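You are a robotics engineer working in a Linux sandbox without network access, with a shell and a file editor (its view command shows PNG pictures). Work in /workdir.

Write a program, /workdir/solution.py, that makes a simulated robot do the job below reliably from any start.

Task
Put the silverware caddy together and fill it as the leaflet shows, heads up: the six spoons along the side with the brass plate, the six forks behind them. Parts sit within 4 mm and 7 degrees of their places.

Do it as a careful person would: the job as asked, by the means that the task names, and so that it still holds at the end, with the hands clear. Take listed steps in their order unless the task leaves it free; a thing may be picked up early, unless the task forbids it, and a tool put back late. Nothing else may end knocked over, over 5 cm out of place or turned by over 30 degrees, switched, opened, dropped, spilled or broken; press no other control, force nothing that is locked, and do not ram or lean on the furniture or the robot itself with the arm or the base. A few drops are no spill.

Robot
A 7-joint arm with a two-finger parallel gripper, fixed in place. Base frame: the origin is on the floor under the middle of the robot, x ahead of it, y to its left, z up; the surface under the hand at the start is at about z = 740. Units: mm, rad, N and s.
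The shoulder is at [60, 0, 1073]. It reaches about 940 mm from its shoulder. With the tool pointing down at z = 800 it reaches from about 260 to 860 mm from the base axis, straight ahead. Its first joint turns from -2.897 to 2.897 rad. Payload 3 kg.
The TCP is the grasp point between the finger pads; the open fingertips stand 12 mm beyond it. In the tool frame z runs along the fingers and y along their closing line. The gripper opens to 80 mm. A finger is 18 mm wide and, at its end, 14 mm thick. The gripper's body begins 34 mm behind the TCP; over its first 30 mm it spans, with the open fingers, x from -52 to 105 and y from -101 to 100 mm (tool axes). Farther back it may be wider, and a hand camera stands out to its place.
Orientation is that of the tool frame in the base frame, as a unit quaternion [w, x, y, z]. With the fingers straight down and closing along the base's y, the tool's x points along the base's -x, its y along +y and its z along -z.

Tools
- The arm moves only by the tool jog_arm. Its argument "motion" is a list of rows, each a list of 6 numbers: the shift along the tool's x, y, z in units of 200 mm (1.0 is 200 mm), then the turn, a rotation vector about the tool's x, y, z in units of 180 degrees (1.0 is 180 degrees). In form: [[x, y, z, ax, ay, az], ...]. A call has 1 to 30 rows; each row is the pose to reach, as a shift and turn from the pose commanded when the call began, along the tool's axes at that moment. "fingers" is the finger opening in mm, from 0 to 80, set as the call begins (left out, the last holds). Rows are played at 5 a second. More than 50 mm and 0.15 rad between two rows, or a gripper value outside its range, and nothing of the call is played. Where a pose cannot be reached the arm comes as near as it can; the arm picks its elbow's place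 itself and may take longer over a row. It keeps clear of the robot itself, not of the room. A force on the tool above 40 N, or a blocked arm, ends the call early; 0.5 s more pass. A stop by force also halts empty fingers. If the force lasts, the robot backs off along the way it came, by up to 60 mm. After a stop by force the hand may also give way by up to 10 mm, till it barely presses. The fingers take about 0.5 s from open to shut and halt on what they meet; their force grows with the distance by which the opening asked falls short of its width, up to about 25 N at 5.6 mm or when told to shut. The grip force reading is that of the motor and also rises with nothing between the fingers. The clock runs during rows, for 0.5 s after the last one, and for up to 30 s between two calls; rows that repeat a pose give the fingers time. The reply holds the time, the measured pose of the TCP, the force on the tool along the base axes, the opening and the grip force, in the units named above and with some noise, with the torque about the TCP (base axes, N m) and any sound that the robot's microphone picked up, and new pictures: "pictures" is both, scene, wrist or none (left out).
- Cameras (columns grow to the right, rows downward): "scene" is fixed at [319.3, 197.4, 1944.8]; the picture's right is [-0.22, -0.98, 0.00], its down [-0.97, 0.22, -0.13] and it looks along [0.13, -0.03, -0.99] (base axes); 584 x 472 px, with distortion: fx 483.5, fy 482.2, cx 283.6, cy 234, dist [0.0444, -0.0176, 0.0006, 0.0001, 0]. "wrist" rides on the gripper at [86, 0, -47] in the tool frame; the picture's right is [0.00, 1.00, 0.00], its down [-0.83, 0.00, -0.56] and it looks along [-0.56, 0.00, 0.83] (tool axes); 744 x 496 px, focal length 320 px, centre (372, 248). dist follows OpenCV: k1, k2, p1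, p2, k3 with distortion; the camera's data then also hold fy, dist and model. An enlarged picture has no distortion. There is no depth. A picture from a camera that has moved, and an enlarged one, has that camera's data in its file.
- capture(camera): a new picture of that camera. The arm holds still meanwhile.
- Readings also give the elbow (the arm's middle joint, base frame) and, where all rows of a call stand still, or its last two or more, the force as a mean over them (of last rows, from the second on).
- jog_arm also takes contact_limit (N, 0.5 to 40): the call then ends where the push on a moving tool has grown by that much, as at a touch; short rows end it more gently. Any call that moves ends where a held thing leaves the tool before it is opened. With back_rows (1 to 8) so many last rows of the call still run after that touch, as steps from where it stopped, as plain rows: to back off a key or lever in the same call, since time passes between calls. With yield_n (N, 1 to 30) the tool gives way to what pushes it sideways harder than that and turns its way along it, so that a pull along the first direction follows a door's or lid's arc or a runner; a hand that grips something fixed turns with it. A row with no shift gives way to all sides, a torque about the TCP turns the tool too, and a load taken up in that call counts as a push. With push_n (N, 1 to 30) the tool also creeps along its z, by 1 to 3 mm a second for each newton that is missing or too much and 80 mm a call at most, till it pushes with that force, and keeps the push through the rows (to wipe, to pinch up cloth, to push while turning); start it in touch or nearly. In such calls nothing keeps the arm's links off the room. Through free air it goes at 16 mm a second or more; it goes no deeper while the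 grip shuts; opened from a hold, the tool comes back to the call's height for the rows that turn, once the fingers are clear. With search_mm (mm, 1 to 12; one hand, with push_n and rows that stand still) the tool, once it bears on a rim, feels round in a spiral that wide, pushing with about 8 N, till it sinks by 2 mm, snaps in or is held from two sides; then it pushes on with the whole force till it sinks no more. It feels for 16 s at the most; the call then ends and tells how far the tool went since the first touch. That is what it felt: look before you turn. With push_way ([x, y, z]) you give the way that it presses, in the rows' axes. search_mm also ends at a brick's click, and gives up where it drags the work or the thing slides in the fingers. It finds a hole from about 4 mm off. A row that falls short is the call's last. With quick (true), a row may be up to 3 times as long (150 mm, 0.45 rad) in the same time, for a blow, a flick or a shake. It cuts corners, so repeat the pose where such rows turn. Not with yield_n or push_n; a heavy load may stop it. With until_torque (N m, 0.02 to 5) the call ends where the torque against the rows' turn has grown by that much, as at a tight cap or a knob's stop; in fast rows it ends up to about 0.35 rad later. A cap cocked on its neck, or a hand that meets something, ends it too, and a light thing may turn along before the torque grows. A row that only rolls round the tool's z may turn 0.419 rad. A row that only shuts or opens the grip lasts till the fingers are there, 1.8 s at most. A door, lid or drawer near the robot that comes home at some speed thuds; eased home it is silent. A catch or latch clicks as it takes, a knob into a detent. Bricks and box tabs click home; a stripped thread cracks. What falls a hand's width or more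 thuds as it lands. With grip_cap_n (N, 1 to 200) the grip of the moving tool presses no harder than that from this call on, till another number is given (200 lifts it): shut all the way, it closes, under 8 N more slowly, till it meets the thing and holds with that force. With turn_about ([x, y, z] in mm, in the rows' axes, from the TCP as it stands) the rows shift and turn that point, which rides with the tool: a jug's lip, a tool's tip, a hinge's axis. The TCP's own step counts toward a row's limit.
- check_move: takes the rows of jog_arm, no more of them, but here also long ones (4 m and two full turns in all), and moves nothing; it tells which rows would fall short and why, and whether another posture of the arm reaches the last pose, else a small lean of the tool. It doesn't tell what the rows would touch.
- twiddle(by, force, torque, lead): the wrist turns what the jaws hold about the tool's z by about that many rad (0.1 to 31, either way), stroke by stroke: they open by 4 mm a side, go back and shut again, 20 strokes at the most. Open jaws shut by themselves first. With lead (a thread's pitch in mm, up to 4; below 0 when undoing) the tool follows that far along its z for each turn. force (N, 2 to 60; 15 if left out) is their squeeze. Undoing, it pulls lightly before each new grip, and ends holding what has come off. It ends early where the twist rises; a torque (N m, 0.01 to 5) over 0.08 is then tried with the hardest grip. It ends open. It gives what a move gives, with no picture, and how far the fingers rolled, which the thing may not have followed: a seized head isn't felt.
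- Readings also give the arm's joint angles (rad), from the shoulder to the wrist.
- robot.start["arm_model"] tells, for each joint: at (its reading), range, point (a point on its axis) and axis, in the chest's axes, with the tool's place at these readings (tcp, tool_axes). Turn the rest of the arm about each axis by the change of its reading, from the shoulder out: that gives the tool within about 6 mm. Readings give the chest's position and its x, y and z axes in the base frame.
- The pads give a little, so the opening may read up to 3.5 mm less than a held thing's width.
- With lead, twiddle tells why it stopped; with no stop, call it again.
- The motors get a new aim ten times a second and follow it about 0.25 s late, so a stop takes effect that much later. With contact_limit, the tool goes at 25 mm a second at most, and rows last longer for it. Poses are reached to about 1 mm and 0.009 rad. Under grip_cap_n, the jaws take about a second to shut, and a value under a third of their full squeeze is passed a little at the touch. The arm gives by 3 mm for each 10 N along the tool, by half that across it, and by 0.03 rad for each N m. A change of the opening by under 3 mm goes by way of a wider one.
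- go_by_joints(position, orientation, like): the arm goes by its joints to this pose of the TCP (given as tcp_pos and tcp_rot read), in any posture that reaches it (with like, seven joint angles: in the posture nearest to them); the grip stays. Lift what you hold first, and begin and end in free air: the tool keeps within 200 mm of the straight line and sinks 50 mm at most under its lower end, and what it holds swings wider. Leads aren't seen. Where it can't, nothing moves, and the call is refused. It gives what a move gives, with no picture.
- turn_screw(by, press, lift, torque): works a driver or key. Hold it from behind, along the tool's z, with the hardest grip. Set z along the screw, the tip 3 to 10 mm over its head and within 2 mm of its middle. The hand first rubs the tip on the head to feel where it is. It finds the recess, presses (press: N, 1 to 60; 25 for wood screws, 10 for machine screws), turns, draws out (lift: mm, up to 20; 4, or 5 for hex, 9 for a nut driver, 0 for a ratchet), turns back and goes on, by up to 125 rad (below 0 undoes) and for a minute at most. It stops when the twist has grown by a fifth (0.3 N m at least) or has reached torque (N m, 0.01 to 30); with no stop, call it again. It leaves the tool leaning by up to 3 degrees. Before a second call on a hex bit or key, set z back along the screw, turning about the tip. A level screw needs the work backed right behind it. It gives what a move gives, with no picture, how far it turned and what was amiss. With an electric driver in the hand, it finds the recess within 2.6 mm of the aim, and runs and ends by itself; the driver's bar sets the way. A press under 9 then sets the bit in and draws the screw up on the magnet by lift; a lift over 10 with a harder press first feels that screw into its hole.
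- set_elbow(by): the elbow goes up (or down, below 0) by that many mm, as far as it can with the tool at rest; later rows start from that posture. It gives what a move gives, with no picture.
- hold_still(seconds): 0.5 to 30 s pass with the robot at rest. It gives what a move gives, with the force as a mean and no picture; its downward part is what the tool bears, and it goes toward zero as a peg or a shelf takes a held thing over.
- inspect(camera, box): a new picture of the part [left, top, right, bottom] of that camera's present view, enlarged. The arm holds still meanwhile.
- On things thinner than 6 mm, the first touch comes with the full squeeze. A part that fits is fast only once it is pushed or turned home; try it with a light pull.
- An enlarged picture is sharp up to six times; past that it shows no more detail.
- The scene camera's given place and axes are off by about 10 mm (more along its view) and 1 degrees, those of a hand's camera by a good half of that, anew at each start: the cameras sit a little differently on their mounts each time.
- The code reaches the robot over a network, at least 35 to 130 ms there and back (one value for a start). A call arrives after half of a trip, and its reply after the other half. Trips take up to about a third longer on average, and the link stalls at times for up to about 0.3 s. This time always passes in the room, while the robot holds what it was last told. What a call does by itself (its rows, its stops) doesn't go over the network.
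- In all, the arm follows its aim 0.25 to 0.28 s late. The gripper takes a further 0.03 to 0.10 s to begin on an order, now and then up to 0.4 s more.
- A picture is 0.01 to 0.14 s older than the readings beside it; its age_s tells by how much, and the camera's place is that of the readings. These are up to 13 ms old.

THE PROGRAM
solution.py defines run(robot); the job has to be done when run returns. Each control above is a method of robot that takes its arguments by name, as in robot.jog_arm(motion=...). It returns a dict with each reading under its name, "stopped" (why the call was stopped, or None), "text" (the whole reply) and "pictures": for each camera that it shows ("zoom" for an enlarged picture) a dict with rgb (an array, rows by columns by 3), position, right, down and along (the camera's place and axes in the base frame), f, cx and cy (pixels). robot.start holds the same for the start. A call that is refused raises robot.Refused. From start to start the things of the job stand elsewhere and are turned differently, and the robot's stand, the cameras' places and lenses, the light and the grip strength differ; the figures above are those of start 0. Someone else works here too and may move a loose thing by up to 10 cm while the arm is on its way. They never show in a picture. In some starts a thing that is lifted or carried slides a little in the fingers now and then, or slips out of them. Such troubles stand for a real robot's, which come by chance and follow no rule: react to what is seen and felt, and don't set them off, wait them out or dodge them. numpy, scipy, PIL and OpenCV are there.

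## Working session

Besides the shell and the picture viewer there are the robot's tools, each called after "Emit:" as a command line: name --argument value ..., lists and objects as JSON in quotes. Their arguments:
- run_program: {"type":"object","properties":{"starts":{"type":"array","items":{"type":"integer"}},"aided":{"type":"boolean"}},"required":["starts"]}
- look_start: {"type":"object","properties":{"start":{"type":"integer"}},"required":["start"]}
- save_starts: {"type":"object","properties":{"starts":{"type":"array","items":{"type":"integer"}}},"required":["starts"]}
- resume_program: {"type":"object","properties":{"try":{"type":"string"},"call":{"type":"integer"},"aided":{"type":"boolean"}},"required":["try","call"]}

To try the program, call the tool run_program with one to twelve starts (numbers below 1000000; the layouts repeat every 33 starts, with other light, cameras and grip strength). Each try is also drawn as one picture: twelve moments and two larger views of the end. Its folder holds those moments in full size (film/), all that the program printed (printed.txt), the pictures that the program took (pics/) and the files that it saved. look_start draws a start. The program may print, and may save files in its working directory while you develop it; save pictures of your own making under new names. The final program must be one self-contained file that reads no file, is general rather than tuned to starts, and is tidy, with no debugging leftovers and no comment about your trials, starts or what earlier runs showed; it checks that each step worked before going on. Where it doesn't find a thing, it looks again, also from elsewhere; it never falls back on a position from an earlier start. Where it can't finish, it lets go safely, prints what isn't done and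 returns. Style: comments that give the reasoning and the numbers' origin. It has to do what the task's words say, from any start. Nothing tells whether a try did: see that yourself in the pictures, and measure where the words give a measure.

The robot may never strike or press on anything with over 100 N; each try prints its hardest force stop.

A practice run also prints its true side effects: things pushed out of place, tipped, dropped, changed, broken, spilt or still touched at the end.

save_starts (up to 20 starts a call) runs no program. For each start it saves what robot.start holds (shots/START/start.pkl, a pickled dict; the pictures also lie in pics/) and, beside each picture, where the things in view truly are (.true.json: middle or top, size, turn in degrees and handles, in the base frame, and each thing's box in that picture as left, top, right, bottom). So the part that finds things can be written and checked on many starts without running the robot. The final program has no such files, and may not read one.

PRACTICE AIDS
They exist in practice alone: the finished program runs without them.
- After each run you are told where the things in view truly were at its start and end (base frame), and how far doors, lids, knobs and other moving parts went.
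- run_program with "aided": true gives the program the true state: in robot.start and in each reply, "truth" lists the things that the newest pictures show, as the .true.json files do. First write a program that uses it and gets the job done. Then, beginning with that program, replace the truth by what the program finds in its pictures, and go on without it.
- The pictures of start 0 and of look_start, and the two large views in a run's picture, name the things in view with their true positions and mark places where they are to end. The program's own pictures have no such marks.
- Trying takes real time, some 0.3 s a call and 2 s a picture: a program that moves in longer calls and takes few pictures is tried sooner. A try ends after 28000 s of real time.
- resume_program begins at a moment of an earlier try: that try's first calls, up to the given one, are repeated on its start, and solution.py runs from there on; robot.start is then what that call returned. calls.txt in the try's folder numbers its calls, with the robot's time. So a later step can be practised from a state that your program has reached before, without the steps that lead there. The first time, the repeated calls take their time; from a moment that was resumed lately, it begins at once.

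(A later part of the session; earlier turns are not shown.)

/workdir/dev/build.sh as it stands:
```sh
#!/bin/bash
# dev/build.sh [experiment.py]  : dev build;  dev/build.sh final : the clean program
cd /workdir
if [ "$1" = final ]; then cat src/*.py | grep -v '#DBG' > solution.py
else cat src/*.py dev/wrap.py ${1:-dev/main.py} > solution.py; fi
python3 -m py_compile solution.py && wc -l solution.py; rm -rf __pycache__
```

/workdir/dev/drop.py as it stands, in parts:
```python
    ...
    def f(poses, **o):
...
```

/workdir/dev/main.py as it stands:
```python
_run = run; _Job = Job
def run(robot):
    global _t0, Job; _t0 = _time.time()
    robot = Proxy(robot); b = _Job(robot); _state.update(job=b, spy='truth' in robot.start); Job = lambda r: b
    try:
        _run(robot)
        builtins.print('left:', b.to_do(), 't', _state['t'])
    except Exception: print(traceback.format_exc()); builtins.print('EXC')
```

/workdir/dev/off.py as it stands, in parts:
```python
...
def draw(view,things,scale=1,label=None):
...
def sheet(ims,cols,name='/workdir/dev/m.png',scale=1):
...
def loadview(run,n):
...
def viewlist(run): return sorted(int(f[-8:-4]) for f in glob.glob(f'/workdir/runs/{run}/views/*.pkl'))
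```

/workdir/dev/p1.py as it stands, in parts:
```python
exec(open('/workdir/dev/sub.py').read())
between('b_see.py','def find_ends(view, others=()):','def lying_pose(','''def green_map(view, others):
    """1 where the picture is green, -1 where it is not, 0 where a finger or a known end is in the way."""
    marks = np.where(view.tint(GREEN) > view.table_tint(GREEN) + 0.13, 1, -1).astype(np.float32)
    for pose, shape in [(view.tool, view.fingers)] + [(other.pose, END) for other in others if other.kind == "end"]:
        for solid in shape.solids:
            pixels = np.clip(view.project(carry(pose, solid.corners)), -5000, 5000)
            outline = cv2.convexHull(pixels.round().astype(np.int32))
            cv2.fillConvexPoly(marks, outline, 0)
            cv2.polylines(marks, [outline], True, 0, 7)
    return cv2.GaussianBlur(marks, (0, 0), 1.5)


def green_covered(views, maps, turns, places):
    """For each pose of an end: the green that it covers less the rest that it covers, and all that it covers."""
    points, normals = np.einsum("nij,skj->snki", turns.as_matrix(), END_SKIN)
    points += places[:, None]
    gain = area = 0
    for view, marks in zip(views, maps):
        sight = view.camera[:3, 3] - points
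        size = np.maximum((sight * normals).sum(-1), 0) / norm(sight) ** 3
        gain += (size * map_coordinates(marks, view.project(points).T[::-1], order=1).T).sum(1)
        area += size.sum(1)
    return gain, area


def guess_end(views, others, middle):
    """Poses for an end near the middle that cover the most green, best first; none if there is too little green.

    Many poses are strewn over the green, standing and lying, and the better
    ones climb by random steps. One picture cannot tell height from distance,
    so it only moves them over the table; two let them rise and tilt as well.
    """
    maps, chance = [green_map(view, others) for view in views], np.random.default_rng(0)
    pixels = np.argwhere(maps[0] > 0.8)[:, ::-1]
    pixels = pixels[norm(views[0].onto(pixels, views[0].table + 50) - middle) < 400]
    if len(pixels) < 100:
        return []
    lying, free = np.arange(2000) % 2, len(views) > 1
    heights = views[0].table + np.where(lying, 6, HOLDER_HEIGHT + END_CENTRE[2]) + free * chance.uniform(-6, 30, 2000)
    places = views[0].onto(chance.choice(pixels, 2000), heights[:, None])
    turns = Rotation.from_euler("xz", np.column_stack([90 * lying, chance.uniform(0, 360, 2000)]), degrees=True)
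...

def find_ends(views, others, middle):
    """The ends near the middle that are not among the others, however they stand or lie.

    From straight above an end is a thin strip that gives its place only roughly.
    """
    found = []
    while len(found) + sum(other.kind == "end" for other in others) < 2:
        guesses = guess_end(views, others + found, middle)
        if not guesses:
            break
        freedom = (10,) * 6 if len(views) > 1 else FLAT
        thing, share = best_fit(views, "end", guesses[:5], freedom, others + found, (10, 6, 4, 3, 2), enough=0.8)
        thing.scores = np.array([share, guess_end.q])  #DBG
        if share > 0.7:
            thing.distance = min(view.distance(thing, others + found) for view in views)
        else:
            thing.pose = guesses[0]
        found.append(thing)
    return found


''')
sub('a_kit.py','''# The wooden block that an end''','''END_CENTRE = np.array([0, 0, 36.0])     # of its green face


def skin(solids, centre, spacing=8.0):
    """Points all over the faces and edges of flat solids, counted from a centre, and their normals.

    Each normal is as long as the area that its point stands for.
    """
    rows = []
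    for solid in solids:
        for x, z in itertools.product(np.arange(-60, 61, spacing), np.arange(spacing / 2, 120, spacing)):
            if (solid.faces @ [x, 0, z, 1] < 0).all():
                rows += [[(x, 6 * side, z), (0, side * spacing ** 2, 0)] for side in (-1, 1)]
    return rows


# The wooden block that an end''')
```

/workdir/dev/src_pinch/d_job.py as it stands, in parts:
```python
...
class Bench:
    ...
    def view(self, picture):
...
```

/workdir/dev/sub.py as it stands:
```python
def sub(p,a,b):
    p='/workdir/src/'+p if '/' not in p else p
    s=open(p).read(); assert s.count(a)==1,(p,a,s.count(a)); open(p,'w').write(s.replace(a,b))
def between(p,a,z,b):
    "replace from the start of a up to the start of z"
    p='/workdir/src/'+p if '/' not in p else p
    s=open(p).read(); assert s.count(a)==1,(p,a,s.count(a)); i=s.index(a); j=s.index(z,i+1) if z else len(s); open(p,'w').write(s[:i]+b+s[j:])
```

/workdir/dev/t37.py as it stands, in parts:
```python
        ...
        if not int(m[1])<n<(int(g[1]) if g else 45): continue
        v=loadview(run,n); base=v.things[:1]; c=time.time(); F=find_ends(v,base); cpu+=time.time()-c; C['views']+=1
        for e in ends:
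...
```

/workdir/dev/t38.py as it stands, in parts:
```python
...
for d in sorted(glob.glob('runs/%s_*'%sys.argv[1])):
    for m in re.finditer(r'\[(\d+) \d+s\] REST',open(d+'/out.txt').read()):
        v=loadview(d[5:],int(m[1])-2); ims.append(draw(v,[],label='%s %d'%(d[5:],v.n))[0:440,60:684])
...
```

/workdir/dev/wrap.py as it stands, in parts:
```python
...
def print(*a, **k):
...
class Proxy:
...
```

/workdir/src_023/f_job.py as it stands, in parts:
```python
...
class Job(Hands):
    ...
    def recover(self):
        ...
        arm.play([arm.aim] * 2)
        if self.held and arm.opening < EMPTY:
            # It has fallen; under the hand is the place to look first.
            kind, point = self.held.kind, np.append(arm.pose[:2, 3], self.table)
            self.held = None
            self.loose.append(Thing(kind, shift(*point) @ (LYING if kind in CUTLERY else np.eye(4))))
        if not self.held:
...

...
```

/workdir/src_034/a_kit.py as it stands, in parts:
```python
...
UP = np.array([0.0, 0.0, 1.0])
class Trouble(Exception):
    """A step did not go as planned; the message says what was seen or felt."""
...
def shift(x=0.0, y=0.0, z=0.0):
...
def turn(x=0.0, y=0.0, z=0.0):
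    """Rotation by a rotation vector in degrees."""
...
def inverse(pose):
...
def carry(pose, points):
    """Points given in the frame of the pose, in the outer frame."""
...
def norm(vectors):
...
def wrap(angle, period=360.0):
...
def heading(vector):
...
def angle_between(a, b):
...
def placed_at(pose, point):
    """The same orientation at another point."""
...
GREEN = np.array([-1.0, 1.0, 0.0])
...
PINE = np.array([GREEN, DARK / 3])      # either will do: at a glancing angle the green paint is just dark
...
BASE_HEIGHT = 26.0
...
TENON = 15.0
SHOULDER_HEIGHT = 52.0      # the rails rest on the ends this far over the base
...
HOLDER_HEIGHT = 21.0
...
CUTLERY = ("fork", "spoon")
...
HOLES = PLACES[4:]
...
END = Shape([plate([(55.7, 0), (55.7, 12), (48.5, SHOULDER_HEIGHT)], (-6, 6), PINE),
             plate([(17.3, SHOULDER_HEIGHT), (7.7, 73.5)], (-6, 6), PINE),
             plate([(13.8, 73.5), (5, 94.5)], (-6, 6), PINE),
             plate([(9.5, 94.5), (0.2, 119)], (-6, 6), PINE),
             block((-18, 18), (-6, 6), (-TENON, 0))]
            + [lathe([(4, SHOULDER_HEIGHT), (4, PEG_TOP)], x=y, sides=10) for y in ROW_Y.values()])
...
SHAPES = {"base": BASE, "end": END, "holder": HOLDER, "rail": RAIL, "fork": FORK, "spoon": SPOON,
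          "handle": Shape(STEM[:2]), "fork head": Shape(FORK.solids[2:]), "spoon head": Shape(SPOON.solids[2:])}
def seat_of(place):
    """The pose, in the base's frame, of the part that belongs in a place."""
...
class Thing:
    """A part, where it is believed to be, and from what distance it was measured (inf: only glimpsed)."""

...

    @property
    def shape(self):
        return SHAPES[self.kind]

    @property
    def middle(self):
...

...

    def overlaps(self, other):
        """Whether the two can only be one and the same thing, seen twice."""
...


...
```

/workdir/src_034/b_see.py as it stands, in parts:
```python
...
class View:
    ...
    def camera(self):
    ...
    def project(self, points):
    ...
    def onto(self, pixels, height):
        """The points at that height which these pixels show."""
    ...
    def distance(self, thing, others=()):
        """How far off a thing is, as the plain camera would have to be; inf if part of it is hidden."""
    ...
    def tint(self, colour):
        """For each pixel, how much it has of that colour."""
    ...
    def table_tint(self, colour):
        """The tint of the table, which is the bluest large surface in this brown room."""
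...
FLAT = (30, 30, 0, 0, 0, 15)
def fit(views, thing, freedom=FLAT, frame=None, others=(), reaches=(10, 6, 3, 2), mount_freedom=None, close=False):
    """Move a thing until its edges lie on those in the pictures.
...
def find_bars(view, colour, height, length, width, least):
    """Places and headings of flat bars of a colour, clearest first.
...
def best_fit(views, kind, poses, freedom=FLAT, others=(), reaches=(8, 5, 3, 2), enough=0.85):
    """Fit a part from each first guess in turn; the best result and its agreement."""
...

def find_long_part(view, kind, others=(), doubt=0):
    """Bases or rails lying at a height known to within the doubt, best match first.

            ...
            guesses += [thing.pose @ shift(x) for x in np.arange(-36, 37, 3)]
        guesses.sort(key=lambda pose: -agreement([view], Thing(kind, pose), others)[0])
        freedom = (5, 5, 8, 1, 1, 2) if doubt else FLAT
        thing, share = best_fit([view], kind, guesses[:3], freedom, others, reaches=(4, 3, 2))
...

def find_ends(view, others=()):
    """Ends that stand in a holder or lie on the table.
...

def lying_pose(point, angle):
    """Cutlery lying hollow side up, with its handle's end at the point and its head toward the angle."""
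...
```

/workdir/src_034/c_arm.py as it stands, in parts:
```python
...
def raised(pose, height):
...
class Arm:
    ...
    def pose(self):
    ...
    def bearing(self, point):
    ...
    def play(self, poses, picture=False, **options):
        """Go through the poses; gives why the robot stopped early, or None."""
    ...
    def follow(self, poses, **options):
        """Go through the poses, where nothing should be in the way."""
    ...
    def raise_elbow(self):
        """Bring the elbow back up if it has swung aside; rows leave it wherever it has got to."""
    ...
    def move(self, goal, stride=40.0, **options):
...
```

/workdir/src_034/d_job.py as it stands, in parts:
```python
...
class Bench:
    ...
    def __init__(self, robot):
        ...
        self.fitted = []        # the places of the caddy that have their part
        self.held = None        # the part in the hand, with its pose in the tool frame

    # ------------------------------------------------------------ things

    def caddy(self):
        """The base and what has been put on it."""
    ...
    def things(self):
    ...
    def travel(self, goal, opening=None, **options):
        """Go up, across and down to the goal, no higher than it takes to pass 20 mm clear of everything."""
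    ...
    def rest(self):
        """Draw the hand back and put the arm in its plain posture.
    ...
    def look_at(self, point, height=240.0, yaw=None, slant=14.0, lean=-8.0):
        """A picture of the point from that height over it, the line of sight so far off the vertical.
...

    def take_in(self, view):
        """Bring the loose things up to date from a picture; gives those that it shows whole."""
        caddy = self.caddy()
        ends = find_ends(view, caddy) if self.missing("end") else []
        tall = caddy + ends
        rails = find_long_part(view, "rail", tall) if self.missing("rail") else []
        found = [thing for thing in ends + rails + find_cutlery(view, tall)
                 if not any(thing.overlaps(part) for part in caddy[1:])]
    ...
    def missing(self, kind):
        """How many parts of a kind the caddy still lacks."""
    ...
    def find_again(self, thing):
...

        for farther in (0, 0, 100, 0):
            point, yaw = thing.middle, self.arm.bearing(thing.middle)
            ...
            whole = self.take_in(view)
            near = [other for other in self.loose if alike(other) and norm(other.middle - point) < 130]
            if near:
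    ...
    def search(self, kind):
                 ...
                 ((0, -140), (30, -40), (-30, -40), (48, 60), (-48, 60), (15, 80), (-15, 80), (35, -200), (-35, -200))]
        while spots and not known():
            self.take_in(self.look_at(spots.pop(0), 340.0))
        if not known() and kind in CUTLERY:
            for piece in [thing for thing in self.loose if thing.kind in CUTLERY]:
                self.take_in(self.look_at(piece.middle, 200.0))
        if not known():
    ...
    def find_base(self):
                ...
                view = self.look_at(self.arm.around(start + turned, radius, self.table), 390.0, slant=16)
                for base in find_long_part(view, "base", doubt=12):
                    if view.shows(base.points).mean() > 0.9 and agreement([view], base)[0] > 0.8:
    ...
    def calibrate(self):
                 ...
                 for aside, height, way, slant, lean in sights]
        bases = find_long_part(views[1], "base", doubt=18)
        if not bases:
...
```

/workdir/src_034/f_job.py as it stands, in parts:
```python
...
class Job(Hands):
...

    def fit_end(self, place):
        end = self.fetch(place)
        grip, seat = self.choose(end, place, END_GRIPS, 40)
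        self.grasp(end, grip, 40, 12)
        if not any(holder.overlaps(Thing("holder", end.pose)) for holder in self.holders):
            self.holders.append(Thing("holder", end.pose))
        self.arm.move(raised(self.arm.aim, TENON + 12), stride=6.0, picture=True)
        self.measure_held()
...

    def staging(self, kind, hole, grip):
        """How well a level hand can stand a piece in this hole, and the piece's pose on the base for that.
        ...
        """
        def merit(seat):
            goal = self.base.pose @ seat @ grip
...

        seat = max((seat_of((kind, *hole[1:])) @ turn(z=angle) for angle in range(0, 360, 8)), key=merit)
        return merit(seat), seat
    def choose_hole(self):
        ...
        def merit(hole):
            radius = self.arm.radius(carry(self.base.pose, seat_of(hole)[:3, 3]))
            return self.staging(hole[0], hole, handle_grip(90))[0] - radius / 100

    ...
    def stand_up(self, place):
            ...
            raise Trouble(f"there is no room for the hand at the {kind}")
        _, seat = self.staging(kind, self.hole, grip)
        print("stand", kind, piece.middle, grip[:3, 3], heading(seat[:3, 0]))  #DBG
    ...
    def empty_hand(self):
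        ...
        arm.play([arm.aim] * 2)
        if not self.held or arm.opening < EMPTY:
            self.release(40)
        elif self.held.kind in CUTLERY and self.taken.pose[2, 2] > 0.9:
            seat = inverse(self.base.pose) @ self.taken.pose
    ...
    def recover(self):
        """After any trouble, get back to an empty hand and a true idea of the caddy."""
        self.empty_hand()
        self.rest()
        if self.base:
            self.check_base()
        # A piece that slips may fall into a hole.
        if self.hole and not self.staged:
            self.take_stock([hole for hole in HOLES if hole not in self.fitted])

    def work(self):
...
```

```bash
cd /workdir; python3 - <<'EOF'
s=open('dev/p1.py').read()
i=s.index("sub('a_kit.py'")
s=s[:i]+'''sub('a_kit.py',\'\'\'# The wooden block that an end\'\'\',\'\'\'END_CENTRE = np.array([0, 0, 36.0])     # of its green face


def green_skin():
    """An end's green body built of cells: their bare faces' middles from its centre, and normals as long as their areas."""
    def inside(point):
        return any((solid.faces @ np.append(point, 1) < 0).all() for solid in END.solids if solid.colour is PINE)

    cell = np.array([7.4, 12, 7.4])
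    middles = filter(inside, cell * [(x, 0, z + 0.5) for x in range(-8, 9) for z in range(16)])
    faces = [(middle + way * cell / 2 - END_CENTRE, way * cell.prod() / cell)
             for middle in middles for way in np.vstack([np.eye(3), -np.eye(3)]) if not inside(middle + way * cell)]
    return np.swapaxes(faces, 0, 1)


END_SKIN = green_skin()

# The wooden block that an end\'\'\')
'''
exec(s)
EOF
sed -i 's/F=find_ends(v,base)/F=find_ends([v],base,base[0].middle)/' dev/t37.py
python3 - <<'EOF'
exec(open('/workdir/dev/off.py').read())
print(END_SKIN.shape)
for n in (13,14,16,17,26):
    v=loadview('035_start134',n); t=time.time(); F=find_ends([v],v.things[:1],v.things[0].middle)
    print(n,time.time()-t,[(f.middle,round(heading(f.pose[:3,0])),round(f.pose[2,2]),f.scores,f.distance) for f in F])
EOF
```

```text
(2, 314, 3)
13 8.403983116149902 [(array([431.94, 462.7 , 813.2 ]), -101, 1, array([0.15, 0.4 ]), inf)]
14 8.769013404846191 [(array([429.93, 473.74, 813.2 ]), 102, 1, array([0.92, 0.76]), np.float64(246.2134911522125)), (array([482.25, 343.2 , 813.2 ]), -73, 1, array([0.92, 0.79]), np.float64(323.9309570721019))]
16 8.460154056549072 [(array([429.9 , 474.33, 813.2 ]), 103, 1, array([0.97, 0.69]), np.float64(368.37580815028355)), (array([482.25, 344.45, 813.2 ]), -72, 1, array([0.93, 0.71]), np.float64(436.45573045295487))]
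17 8.631373405456543 [(array([430.4 , 474.17, 813.2 ]), 102, 1, array([0.94, 0.74]), np.float64(246.74614047704813)), (array([482.46, 343.83, 813.2 ]), 107, 1, array([0.9 , 0.79]), np.float64(323.21798381835697))]
26 0.01827263832092285 []
```

```bash
cd /workdir; cat > dev/t39.py <<'EOF'
exec(open('/workdir/dev/off.py').read())
ims=[]
for a in sys.argv[1:]:
    run,n=a.split(':'); v=loadview(run,n); m=green_map(v,[])
    t=v.tint(GREEN)-v.table_tint(GREEN)
    ims+=[np.clip(v.rgb*1.6,0,255).astype(np.uint8),np.dstack([np.clip(128+t*400,0,255),np.clip(128+t*400,0,255),127+127*m]).astype(np.uint8)]
sheet(ims,2,scale=0.9)
EOF
python3 dev/t39.py 035_start134:13 035_start134:14
```

```text
(no output)
```

View /workdir/dev/m.png

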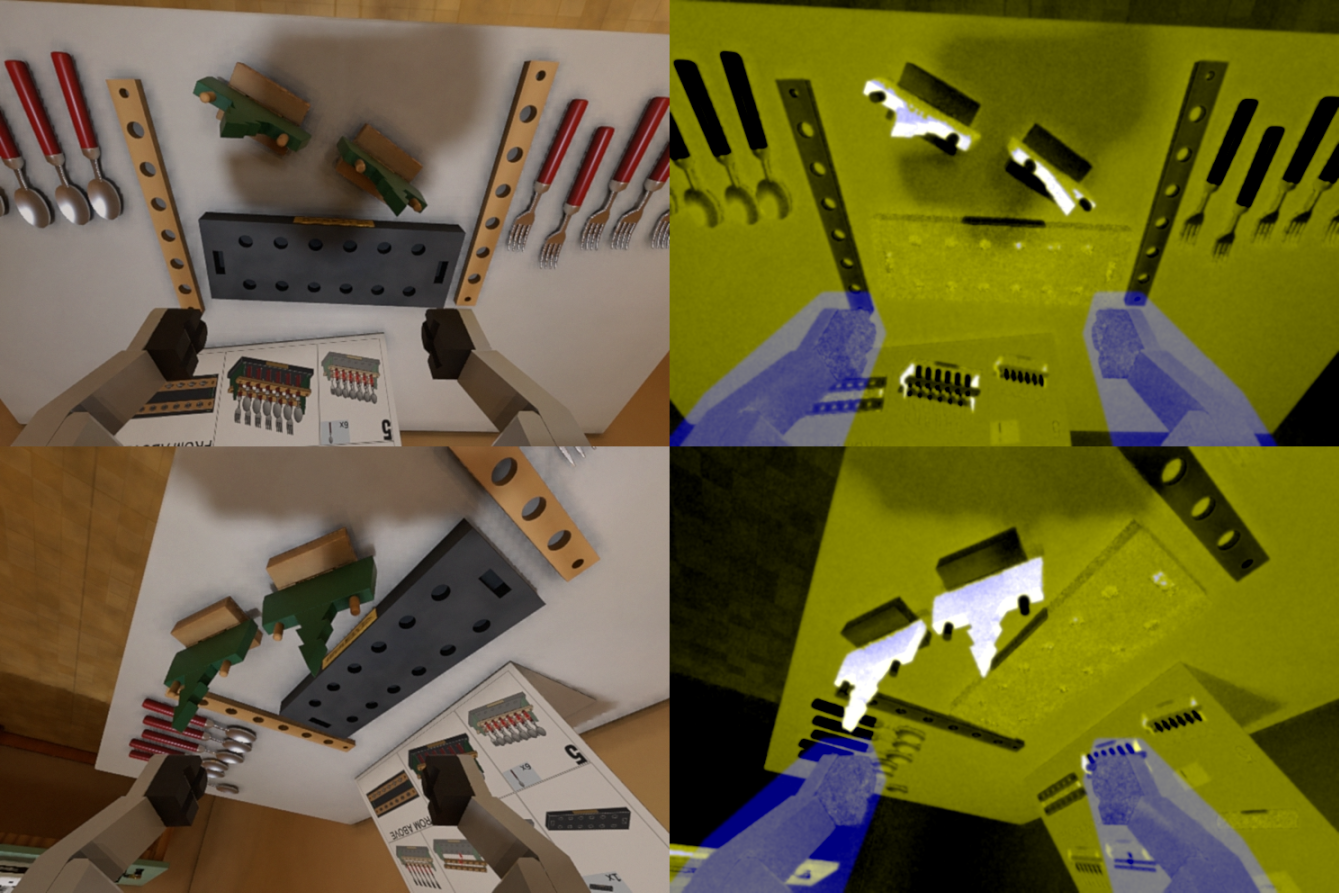

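```bash
cd /workdir; python3 - <<'EOF'
exec(open('/workdir/dev/sub.py').read())
between('b_see.py','def green_map(view, others):','def find_ends(','''def green_map(view, others):
    """What it is worth to an end to cover each pixel: 1 for green, 0 where a finger or a known end is in the way.

    The rest costs only half, since the paint loses its colour at a glancing angle.
    """
    marks = np.where(view.tint(GREEN) > view.table_tint(GREEN) + 0.13, 1, -0.5).astype(np.float32)
    for pose, shape in [(view.tool, view.fingers)] + [(other.pose, END) for other in others if other.kind == "end"]:
        for solid in shape.solids:
            pixels = np.clip(view.project(carry(pose, solid.corners)), -5000, 5000)
            outline = cv2.convexHull(pixels.round().astype(np.int32))
            cv2.fillConvexPoly(marks, outline, 0)
            cv2.polylines(marks, [outline], True, 0, 7)
    return cv2.GaussianBlur(marks, (0, 0), 1.5)


def green_covered(view, marks, turns, places):
    """For an end in each of many poses: what the pixels that it covers are worth, and their number."""
    points, normals = END_SKIN
    back = inverse(view.camera)
    x, y, z = np.moveaxis(back[:3, :3] @ turns.as_matrix() @ points.T + carry(back, places)[..., None], 1, 0)
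    facing = turns.inv().apply(view.camera[:3, 3] - places) @ normals.T - (points * normals).sum(1)
    scale = view.focal / np.maximum(z, 50)
    sizes = np.maximum(facing, 0) * scale * scale * scale / view.focal
    worth = cv2.remap(marks, np.float32(x * scale + view.centre[0]), np.float32(y * scale + view.centre[1]),
                      cv2.INTER_LINEAR)
    return np.array([(sizes * worth).sum(1), sizes.sum(1)])


def guess_end(views, others, middle):
    """Poses for an end within 400 mm of the middle that cover the most green, best first.

    A thousand poses are strewn over the green, standing and lying, and the
    better ones climb by random steps. One picture cannot tell height from
    distance, so it only moves them over the table; two let them rise and tilt.
    """
    maps, chance = [green_map(view, others) for view in views], np.random.default_rng(0)
    pixels = np.argwhere(maps[0] > 0.8)[:, ::-1]
    pixels = pixels[norm(views[0].onto(pixels, middle[2]) - middle) < 400]
    if len(pixels) < 100:
        return []
    lying, free = np.arange(1000) % 2, len(views) > 1
    heights = np.where(lying, 6, HOLDER_HEIGHT + END_CENTRE[2]) + free * chance.uniform(-6, 30, 1000)
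    places = views[0].onto(chance.choice(pixels, 1000), views[0].table + heights[:, None])
    turns = Rotation.from_euler("xz", np.column_stack([90 * lying, chance.uniform(0, 360, 1000)]), degrees=True)
    for count, stride in zip(np.geomspace(80, 8, 12).astype(int), np.geomspace(14, 1.5, 12)):
        worth, size = sum(green_covered(view, marks, turns, places) for view, marks in zip(views, maps))
        # Only the best step of each pose goes on, so that unlike poses stay in the race.
        family = 1 if len(worth) == 1000 else 12
        best = worth.reshape(-1, family).argmax(1) + np.arange(0, len(worth), family)
        best = best[np.argsort(-worth[best])[:count]]
        poses = [shift(*places[k]) @ turn(*turns[k].as_rotvec(degrees=True)) @ shift(*-END_CENTRE)
                 for k in best if worth[k] > 0.4 * size[k]]
        guess_end.q = worth[best[0]] / size[best[0]]  #DBG
        steps = chance.normal(0, stride, (count, 12, 6)) * [1, 1, free, free, free, 1] * np.linspace(0, 1, 12)[:, None]
        steps, best = steps.reshape(-1, 6), best.repeat(12)
        places, turns = places[best] + steps[:, :3], Rotation.from_rotvec(steps[:, 3:], degrees=True) * turns[best]
    return poses


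''')
EOF
python3 - <<'EOF'
exec(open('/workdir/dev/off.py').read())
for n in (13,14,16,17,26):
    v=loadview('035_start134',n); t=time.time(); F=find_ends([v],v.things[:1],v.things[0].middle)
    print(n,time.time()-t,[(f.middle,round(heading(f.pose[:3,0])),round(f.pose[2,2]),f.scores,f.distance) for f in F])
EOF
(OMP_NUM_THREADS=1 python3 dev/t37.py 0 > /tmp/a0.txt &  OMP_NUM_THREADS=1 python3 dev/t37.py 1 > /tmp/a1.txt; wait); cat /tmp/a0.txt /tmp/a1.txt
```

```text
13 2.036080837249756 [(array([481.68, 344.46, 813.2 ]), 107, 1, array([0.84, 0.42]), np.float64(279.60664698914957)), (array([431.95, 461.68, 813.2 ]), -99, 1, array([0.44, 0.52]), inf)]
14 1.8092834949493408 [(array([429.93, 473.74, 813.2 ]), -78, 1, array([0.92, 0.82]), np.float64(246.21348965239434)), (array([482.25, 343.2 , 813.2 ]), 107, 1, array([0.92, 0.84]), np.float64(323.9309020547388))]
16 2.045285940170288 [(array([429.9 , 474.33, 813.2 ]), 103, 1, array([0.97, 0.77]), np.float64(368.3757552841431)), (array([482.25, 344.45, 813.2 ]), 108, 1, array([0.93, 0.77]), np.float64(436.4555406912374))]
17 1.4480688571929932 [(array([430.4 , 474.17, 813.2 ]), 102, 1, array([0.94, 0.81]), np.float64(246.74613941735402)), (array([482.46, 343.83, 813.2 ]), -73, 1, array([0.9 , 0.83]), np.float64(323.2178752625674))]
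26 0.02762317657470703 []
('out', 'missed') 23
('part', 'glimpsed ok') 1
('part', 'missed') 1
('whole', 'glimpsed bad') 1
('whole', 'glimpsed ok') 4
('whole', 'glimpsed rough') 6
('whole', 'measured ok') 94
('whole', 'missed') 2
views 66
024_start66 11 whole glimpsed ok (3, 0, array([0.64, 0.8 ]))
024_start66 11 whole missed []
024_start70 11 whole glimpsed ok (3, 1, array([0.67, 0.74]))
025_start110 12 whole glimpsed rough (10, 4, array([0.51, 0.74]))
025_start73 11 whole glimpsed rough (4, 20, array([0.45, 0.56]))
025_start73 12 whole glimpsed ok (1, 0, array([0.79, 0.66]))
035_start132 11 whole glimpsed ok (2, 1, array([0.51, 0.8 ]))
035_start134 13 whole glimpsed rough (13, 21, array([0.44, 0.52]))
035_start136 13 whole glimpsed rough (4, 6, array([0.68, 0.79]))
035_start138 13 whole missed []
035_start140 11 whole glimpsed bad (19, 34, array([0.32, 0.42]))
035_start142 11 whole glimpsed rough (4, 7, array([0.63, 0.74]))
037_start176 15 whole glimpsed rough (3, 9, array([0.42, 0.67]))
cpu per view 0.9057091293912946
('part', 'glimpsed ok') 2
('whole', 'glimpsed bad') 2
('whole', 'glimpsed ok') 1
('whole', 'glimpsed rough') 8
('whole', 'measured ok') 91
('whole', 'missed') 4
views 54
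024_start77 13 whole glimpsed rough (10, 3, array([0.41, 0.77]))
024_start77 13 whole glimpsed bad (13, 33, array([0.14, 0.47]))
024_start77 14 whole glimpsed rough (4, 9, array([0.4 , 0.73]))
025_start67 11 whole missed []
025_start67 12 whole glimpsed rough (4, 9, array([0.41, 0.69]))
025_start76 12 whole glimpsed rough (4, 7, array([0.64, 0.73]))
035_start133 11 whole glimpsed bad (3, 29, array([0.26, 0.54]))
035_start133 11 whole missed []
035_start133 12 whole glimpsed rough (5, 10, array([0.41, 0.64]))
035_start139 11 whole glimpsed rough (4, 12, array([0.51, 0.52]))
035_start141 13 whole glimpsed ok (3, 2, array([0.7 , 0.75]))
035_start141 13 whole glimpsed rough (15, 1, array([0.29, 0.73]))
035_start143 12 whole glimpsed rough (11, 3, array([0.42, 0.76]))
036_start175 11 whole missed []
037_start184 13 whole missed []
cpu per view 1.0743349481512
```

```bash
cd /workdir; cat > dev/t40.py <<'EOF'
exec(open('/workdir/dev/off.py').read())
import re,os
part=int(sys.argv[1]); ims=[]
for d in sorted(glob.glob('runs/036_start*'))[part::2]:
    run=d[5:]; out=open(d+'/out.txt').read()
    for m in re.finditer(r'\[(\d+) \d+s\] REST (.*)',out):
        ns=[n for n in viewlist(run) if n<=int(m[1])][-3:]; V=[loadview(run,n) for n in ns]; T=eval(m[2]); caddy=V[0].things[:V[0].ncaddy]
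        t=time.time(); F=find_ends(V[1:],caddy,caddy[0].middle); t=time.time()-t
        for f in F:
            e=min(T,key=lambda e:norm(e[1]-f.middle))
            print(run,ns[1:],'%.1fs'%t,f.scores,'d %.0f'%f.distance,'err',(f.middle-e[1]).round(1),'z',e[1][2],'tilt',round(angle_between(f.pose[:3,2],UP)),e[3],'normal',round(90-abs(angle_between(f.pose[:3,1],UP)-90)))
        if len(F)!=len(T): print(run,'found',len(F),'of',len(T))
        if F:
            f=min(F,key=lambda f:norm(V[1].project(f.middle)-V[1].centre)); c=V[1].project(f.middle).astype(int).clip([140,140],[604,356])
            V[1].rgb*=1.4; ims.append(draw(V[1],F)[c[1]-140:c[1]+140,c[0]-140:c[0]+140].copy()); cv2.putText(ims[-1],'%s %d'%(run[4:],ns[1]),(4,14),0,.5,(0,255,0))
sheet(ims,5,name='/tmp/s%d.png'%part)
EOF
(OMP_NUM_THREADS=1 python3 dev/t40.py 0 > /tmp/a0.txt &  OMP_NUM_THREADS=1 python3 dev/t40.py 1 > /tmp/a1.txt; wait); cat /tmp/a0.txt /tmp/a1.txt; python3 -c "
import cv2,numpy as np
cv2.imwrite('/workdir/dev/m.png',np.vstack([cv2.imread('/tmp/s%d.png'%k) for k in (0,1)]))"
```

```text
036_start165 [22, 23] 1.1s [0.85 0.92] d 289 err [ 0.7 -0.3 -0.9] z 777.0 tilt 73 71 normal 24
036_start165 found 1 of 2
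036_start165 [35, 36] 1.6s [0.97 0.9 ] d 307 err [ 0.4 -0.2 -0.2] z 763.0 tilt 104 103 normal 15
036_start168 [25, 26] 1.5s [0.9  0.69] d 243 err [-0.7  0.5  0.7] z 834.0 tilt 0 0 normal 90
036_start168 found 1 of 2
036_start168 [38, 39] 1.2s [0.89 0.89] d 303 err [-0.4  0.9  0.2] z 759.0 tilt 101 101 normal 12
036_start168 found 1 of 2
036_start170 [25, 26] 2.4s [0.74 0.61] d 265 err [ 0.3  0.  -0.4] z 818.0 tilt 0 0 normal 90
036_start170 found 1 of 2
036_start170 [37, 38] 1.3s [0.97 0.89] d 301 err [0.2 0.1 0.8] z 766.0 tilt 102 100 normal 12
036_start170 found 1 of 2
036_start172 [22, 23] 1.8s [0.91 0.69] d 240 err [0.2 0.3 0.6] z 834.0 tilt 0 0 normal 90
036_start172 found 1 of 2
036_start172 [37, 38] 2.1s [0.83 0.56] d 258 err [-1.   0.1  0.6] z 813.0 tilt 0 0 normal 90
036_start172 found 1 of 2
036_start174 [25, 26] 1.4s [0.88 0.67] d 258 err [ 0.3 -0.6 -0.3] z 816.0 tilt 3 3 normal 88
036_start174 found 1 of 2
036_start174 [38, 39] 0.8s [0.82 0.78] d 245 err [-0.3  0.1 -0.6] z 834.0 tilt 0 0 normal 90
036_start174 found 1 of 2
036_start166 [24, 25] 1.1s [0.85 0.87] d 293 err [-0.2 -0.4  2.3] z 767.0 tilt 88 90 normal 2
036_start166 found 1 of 2
036_start166 [37, 38] 1.3s [0.88 0.9 ] d 292 err [-0.3  0.5  1.3] z 779.0 tilt 61 62 normal 30
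036_start166 found 1 of 2
036_start169 [24, 25] 0.9s [0.88 0.86] d 327 err [ 0.  -0.4 -0.2] z 765.0 tilt 91 91 normal 7
036_start169 found 1 of 2
036_start169 [37, 38] 1.0s [0.93 0.67] d 261 err [ 0.1 -0.2  0.9] z 813.0 tilt 0 0 normal 90
036_start169 found 1 of 2
036_start171 [23, 24] 1.4s [0.93 0.87] d 334 err [-0.5  0.8 -1.3] z 768.0 tilt 100 100 normal 16
036_start171 found 1 of 2
036_start171 [35, 36] 2.7s [0.82 0.94] d 319 err [0.6 0.7 0.4] z 763.0 tilt 76 75 normal 14
036_start171 [35, 36] 2.7s [0.38 0.41] d inf err [ 35.7 -65.8  59.3] z 768.0 tilt 23 100 normal 69
036_start173 [22, 23] 1.6s [0.89 0.91] d 309 err [-0.   0.5  0.3] z 771.0 tilt 88 87 normal 2
036_start173 found 1 of 2
036_start173 [36, 37] 1.4s [0.94 0.9 ] d 308 err [-0.3  0.4  0.8] z 772.0 tilt 90 90 normal 0
036_start173 found 1 of 2
036_start175 [25, 26] 1.0s [0.87 0.59] d 237 err [ 0.5 -0.2  0.2] z 834.0 tilt 0 0 normal 90
036_start175 found 1 of 2
036_start175 [38, 39] 1.3s [0.82 0.9 ] d 301 err [0.2 0.2 0.9] z 772.0 tilt 67 68 normal 24
036_start175 [38, 39] 1.3s [0.91 0.73] d inf err [-0.1 -2.5  2.6] z 834.0 tilt 1 0 normal 89
```

View /workdir/dev/m.png

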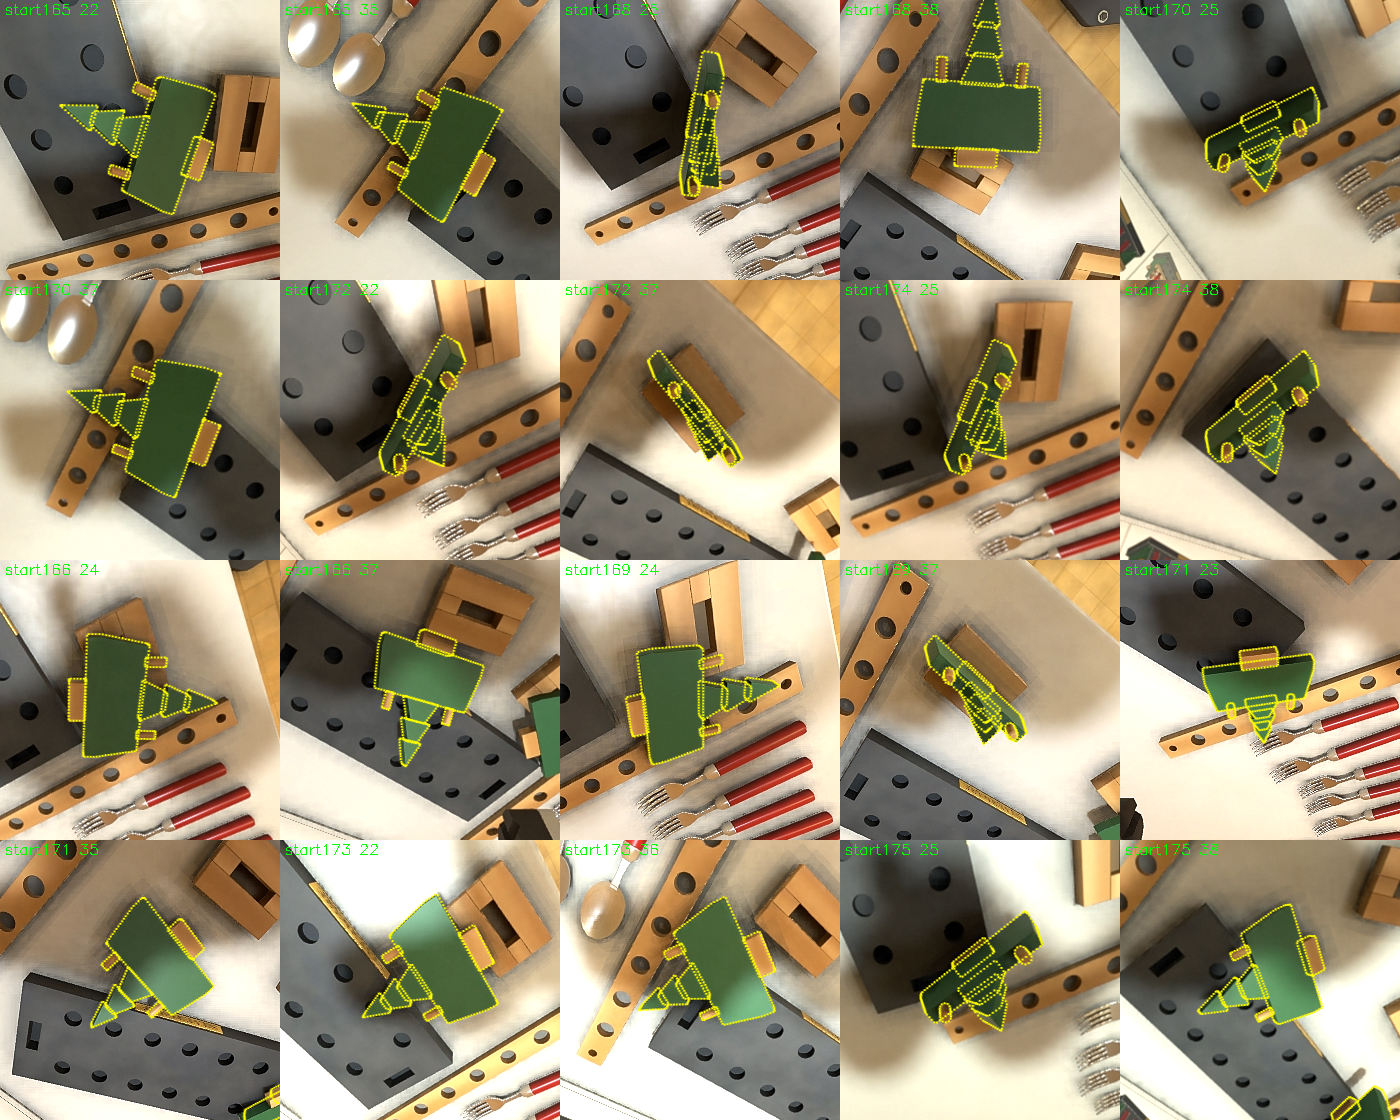

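```bash
cd /workdir; python3 - <<'EOF'
exec(open('/workdir/dev/sub.py').read())
# --- seeing
between('b_see.py','def find_ends(views, others, middle):','def lying_pose(','''def find_ends(views, others, middle):
    """The ends that are not among the others, however they stand or lie.

    From straight above an end is a thin strip that gives its place only roughly.
    """
    found = []
    while len(found) + sum(other.kind == "end" for other in others) < 2:
        known = others + found
        guesses = guess_end(views, known, middle)
        if not guesses:
            break
        end, share = best_fit(views, "end", guesses[:5], FLAT if len(views) == 1 else (10,) * 6, known,
                              reaches=(10, 6, 4, 3, 2), enough=0.8)
        raw = end.pose  #DBG
        # The fit is good to 1.5 degrees and 2 mm; an end that close to upright, or to a holder's height, is so exactly.
        if angle_between(end.pose[:3, 2], UP) < 2.5:
            x, y, z = end.pose[:3, 3]
            holder = views[0].table + HOLDER_HEIGHT
            end.pose = shift(x, y, holder if abs(z - holder) < 2.5 else z) @ turn(z=heading(end.pose[:3, 0]))
            share, _ = fit(views, end, others=known, reaches=(3, 2))
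        end.scores = np.array([share, guess_end.q])  #DBG
        if len(views) > 1: print("end", end.scores, end.middle, raw[2, 3] - end.pose[2, 3], angle_between(raw[:3, 2], UP))  #DBG
        if share > 0.7:
            end.distance = min(view.distance(end, known) for view in views)
        else:
            end.pose = guesses[0]
        found.append(end)
    return found


''')
between('b_see.py','def find_long_part(view, kind, others=(), doubt=0):','        guesses.sort(key=lambda pose: -agreement','''def find_long_part(view, kind, others=(), rises=(0,)):
    """Bases or rails lying about one of these heights over the table, best match first.

    The long sides of a bar are easy to match, but its short ones are easily
    taken for a neighbour's. So it is slid along its length until the holes
    match too.
    """
    shape = SHAPES[kind]
    length, width, height = shape.high - shape.low
    colour = shape.solids[0].colour
    found = []
    for bar in find_bars(view, colour, view.table + height + np.median(rises), length, width, 0.25)[:3]:
        guesses = []
        for rise in rises:
            top = view.onto(view.project(bar[:3, 3]), view.table + height + rise)
            thing = Thing(kind, placed_at(bar, top) @ shift(z=-shape.high[2]))
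            fit([view], thing, (0, 30, 0, 0, 0, 15), thing.pose, others, reaches=(12, 6))
            guesses += [thing.pose @ shift(x) for x in np.arange(-36, 37, 3)]
''')
sub('b_see.py','(5, 5, 8, 1, 1, 2) if doubt else FLAT','(5, 5, 8, 1, 1, 2) if len(rises) > 1 else FLAT')
sub('d_job.py','find_long_part(view, "base", doubt=12)','find_long_part(view, "base", rises=range(-12, 13, 6))')
sub('d_job.py','find_long_part(views[1], "base", doubt=18)','find_long_part(views[1], "base", rises=range(-18, 19, 6))')
# --- bench
sub('d_job.py','''        self.held = None        # the part in the hand, with its pose in the tool frame
''','''        self.held = None        # the part in the hand, with its pose in the tool frame
        self.fallen = []        # parts that slipped out of the fingers, as they were at that moment
''')
sub('d_job.py','''    def take_in(self, view):
        """Bring the loose things up to date from a picture; gives those that it shows whole."""
        caddy = self.caddy()
        ends = find_ends(view, caddy) if self.missing("end") else []
        tall = caddy + ends
        rails = find_long_part(view, "rail", tall) if self.missing("rail") else []
''','''    def take_in(self, view, *more):
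        """Bring the loose things up to date from a picture, the ends from more; gives those that are seen whole."""
        caddy = self.caddy()
        ends = find_ends([view, *more], caddy, self.base.middle)
        tall = caddy + ends
        # A rail that has fallen may lie half or wholly on the base, or on the ends.
        fell = any(thing.kind == "rail" for thing in self.fallen)
        rises = (0, BASE_HEIGHT / 2, BASE_HEIGHT, BASE_HEIGHT + SHOULDER_HEIGHT) if fell else (0,)
        rails = find_long_part(view, "rail", tall, rises) if self.missing("rail") else []
''')
between('d_job.py','        for farther in (0, 0, 100, 0):','            near = [other','''        for farther, turned in ((0, 0), (0, 0), (100, 0), (0, 20)):
            point, yaw = thing.middle, self.arm.bearing(thing.middle) + turned
            thing.distance = np.inf
            if thing.kind == "end":
                # A standing end is seen best from its flat side; two pictures also tell if it has fallen.
                yaw += np.clip(wrap(heading(thing.pose[:3, 1]) - yaw, 180), -60, 60) * stands(thing)
                views = [self.look_at(point, 210.0 + farther, yaw + aside, 34, 12) for aside in (30, -30)]
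            else:
                views = [self.look_at(point, (340.0 if thing.kind == "rail" else 230.0) + farther, yaw, 20, -3)]
            whole = self.take_in(*views)
''')
sub('d_job.py','''        while spots and not known():
            self.take_in(self.look_at(spots.pop(0), 340.0))
''','''        while spots and not known():
            # What stands shows best from the side, what lies from above.
            slant, lean = (32, 12) if kind == "end" else (14, -8)
            self.take_in(self.look_at(spots.pop(0), 340.0, None, slant, lean))
''')
sub('a_kit.py','''    def overlaps(self, other):''','''    @property
    def stands(self):
        return self.pose[2, 2] > 0.8

    def overlaps(self, other):''')
sub('d_job.py','* stands(thing)','* thing.stands')
# --- job
sub('f_job.py','''    def fit_end(self, place):
        end = self.fetch(place)
        grip, seat = self.choose(end, place, END_GRIPS, 40)
        self.grasp(end, grip, 40, 12)
        if not any(holder.overlaps(Thing("holder", end.pose)) for holder in self.holders):
            self.holders.append(Thing("holder", end.pose))
''','''    def set_upright(self, end):
        """Stand a fallen end on the middle of the base with a level hand, to be taken from above like any other.

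        92 mm up the tree, the pads bear on the edges of two of its tiers, which are 19 mm wide there.
        """
        def upright(grip):
            pose = end.pose @ grip
            return -pose[2, 2] if self.room([pose, raised(pose, 40)], 36, end) > 0 else -np.inf

        end.pose = end.pose @ turn(z=180 * (end.pose[2, 1] > 0))
        grips = ranked([shift(y=-1.5) @ handle_grip(92, lean=lean) for lean in (0, 10, 20, 30)], upright)
        if not grips:
            raise Trouble("there is no room for the hand at the fallen end")
        self.arm.raise_elbow()
        self.grasp(end, grips[0], 36, 19)
        self.arm.move(raised(self.arm.aim, 40), stride=10.0)
        spot = self.base.pose @ self.staging(shift(z=TENON), grips[0])[1]
        self.travel(raised(spot @ grips[0], 30), picture=True)
        self.measure_held()
        return self.find_again(self.set_down(raised(spot, -2)))

    def fit_end(self, place):
        end = self.fetch(place)
        if not end.stands:
            end = self.set_upright(end)
        grip, seat = self.choose(end, place, END_GRIPS, 40)
        self.grasp(end, grip, 40, 12)
        if abs(end.pose[2, 3] - self.table - HOLDER_HEIGHT) < 1:
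            self.holders.append(Thing("holder", end.pose))
''')
between('f_job.py','    def staging(self, kind, hole, grip):','        def merit(seat):','''    def staging(self, seat, grip):
        """How well a level hand can stand a part on this seat, and the part's pose on the base for that.

        Turning the part on its seat chooses the side from which the hand comes.
        """
''')
sub('f_job.py','seat = max((seat_of((kind, *hole[1:])) @ turn(z=angle) for','seat = max((seat @ turn(z=angle) for')
sub('f_job.py','self.staging(hole[0], hole, handle_grip(90))','self.staging(seat_of(hole), handle_grip(90))')
sub('f_job.py','self.staging(kind, self.hole, grip)','self.staging(seat_of(self.hole), grip)')
sub('f_job.py','''        if not self.held or arm.opening < EMPTY:
            self.release(40)
        elif self.held.kind in CUTLERY and self.taken.pose[2, 2] > 0.9:''','''        if self.held and arm.opening < EMPTY:
            self.fallen.append(Thing(self.held.kind, arm.pose @ self.held.pose))
        if not self.held or arm.opening < EMPTY:
            self.release(40)
        elif self.held.kind in CUTLERY and self.taken.stands:''')
sub('f_job.py','''        self.empty_hand()
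        self.rest()
        if self.base:
            self.check_base()
        # A piece that slips may fall into a hole.
        if self.hole and not self.staged:
            self.take_stock([hole for hole in HOLES if hole not in self.fitted])
''','''        known = len(self.fallen)
        self.empty_hand()
        self.rest()
        if self.base:
            self.check_base()
        # A piece that slips may fall into a hole; anything else comes down about under the hand.
        if self.hole and not self.staged:
            self.take_stock([hole for hole in HOLES if hole not in self.fitted])
        if not self.staged:
            for thing in self.fallen[known:]:
                self.find_again(Thing(thing.kind, raised(thing.pose, self.table + 30 - thing.middle[2])))
''')
EOF
grep -n "missing(" src/*.py; cat dev/t38.py
```

```text
src/d_job.py:126:        rails = find_long_part(view, "rail", tall, rises) if self.missing("rail") else []
src/d_job.py:142:    def missing(self, kind):
exec(open('/workdir/dev/off.py').read())
import re
ims=[]
for d in sorted(glob.glob('runs/%s_*'%sys.argv[1])):
    for m in re.finditer(r'\[(\d+) \d+s\] REST',open(d+'/out.txt').read()):
        v=loadview(d[5:],int(m[1])-2); ims.append(draw(v,[],label='%s %d'%(d[5:],v.n))[0:440,60:684])
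sheet(ims,5,scale=.6)
```

```bash
cd /workdir; cat > dev/x8.py <<'EOF'
import random
def arm_drop(j, when, rng):
    """test only: lets go of the held part once on its way, when so many parts are fitted"""
    a = j.arm; follow = a.follow
    def f(poses, **o):
        if j.held and len(j.fitted) in when and o.get('picture') and len(poses) > 6:
            when.remove(len(j.fitted)); k = rng.randrange(1, len(poses) - 3); follow(poses[:k]); print('DROP', j.held.kind, k, len(poses), (a.pose @ j.held.pose)[:3, 3])
            a.play(poses[k:k + 3], fingers=a.opening + 8); a.play([a.aim] * 3, fingers=0.0)
            raise Trouble('the move was stopped in row 1: the held thing left the tool')
        return follow(poses, **o)
    a.follow = f
_run = run; _Job = Job
def run(robot):
    global _t0, Job; _t0 = _time.time(); rng = random.Random()
    robot = Proxy(robot); b = _Job(robot); _state.update(job=b, spy=False); Job = lambda r: b
    full = b.to_do; b.to_do = lambda: [p for p in full() if p[0] not in CUTLERY]
    arm_drop(b, [0, 1, rng.choice([2, 3])], rng)
    try:
        _run(robot)
        builtins.print('left:', b.to_do(), 't', _state['t'])
    except Exception: print(traceback.format_exc()); builtins.print('EXC')
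EOF
dev/build.sh dev/x8.py; python3 -c "print([s for s in range(187,260) if s%33<=21])"
```

```text
2031 solution.py
[198, 199, 200, 201, 202, 203, 204, 205, 206, 207, 208, 209, 210, 211, 212, 213, 214, 215, 216, 217, 218, 219, 231, 232, 233, 234, 235, 236, 237, 238, 239, 240, 241, 242, 243, 244, 245, 246, 247, 248, 249, 250, 251, 252]
```

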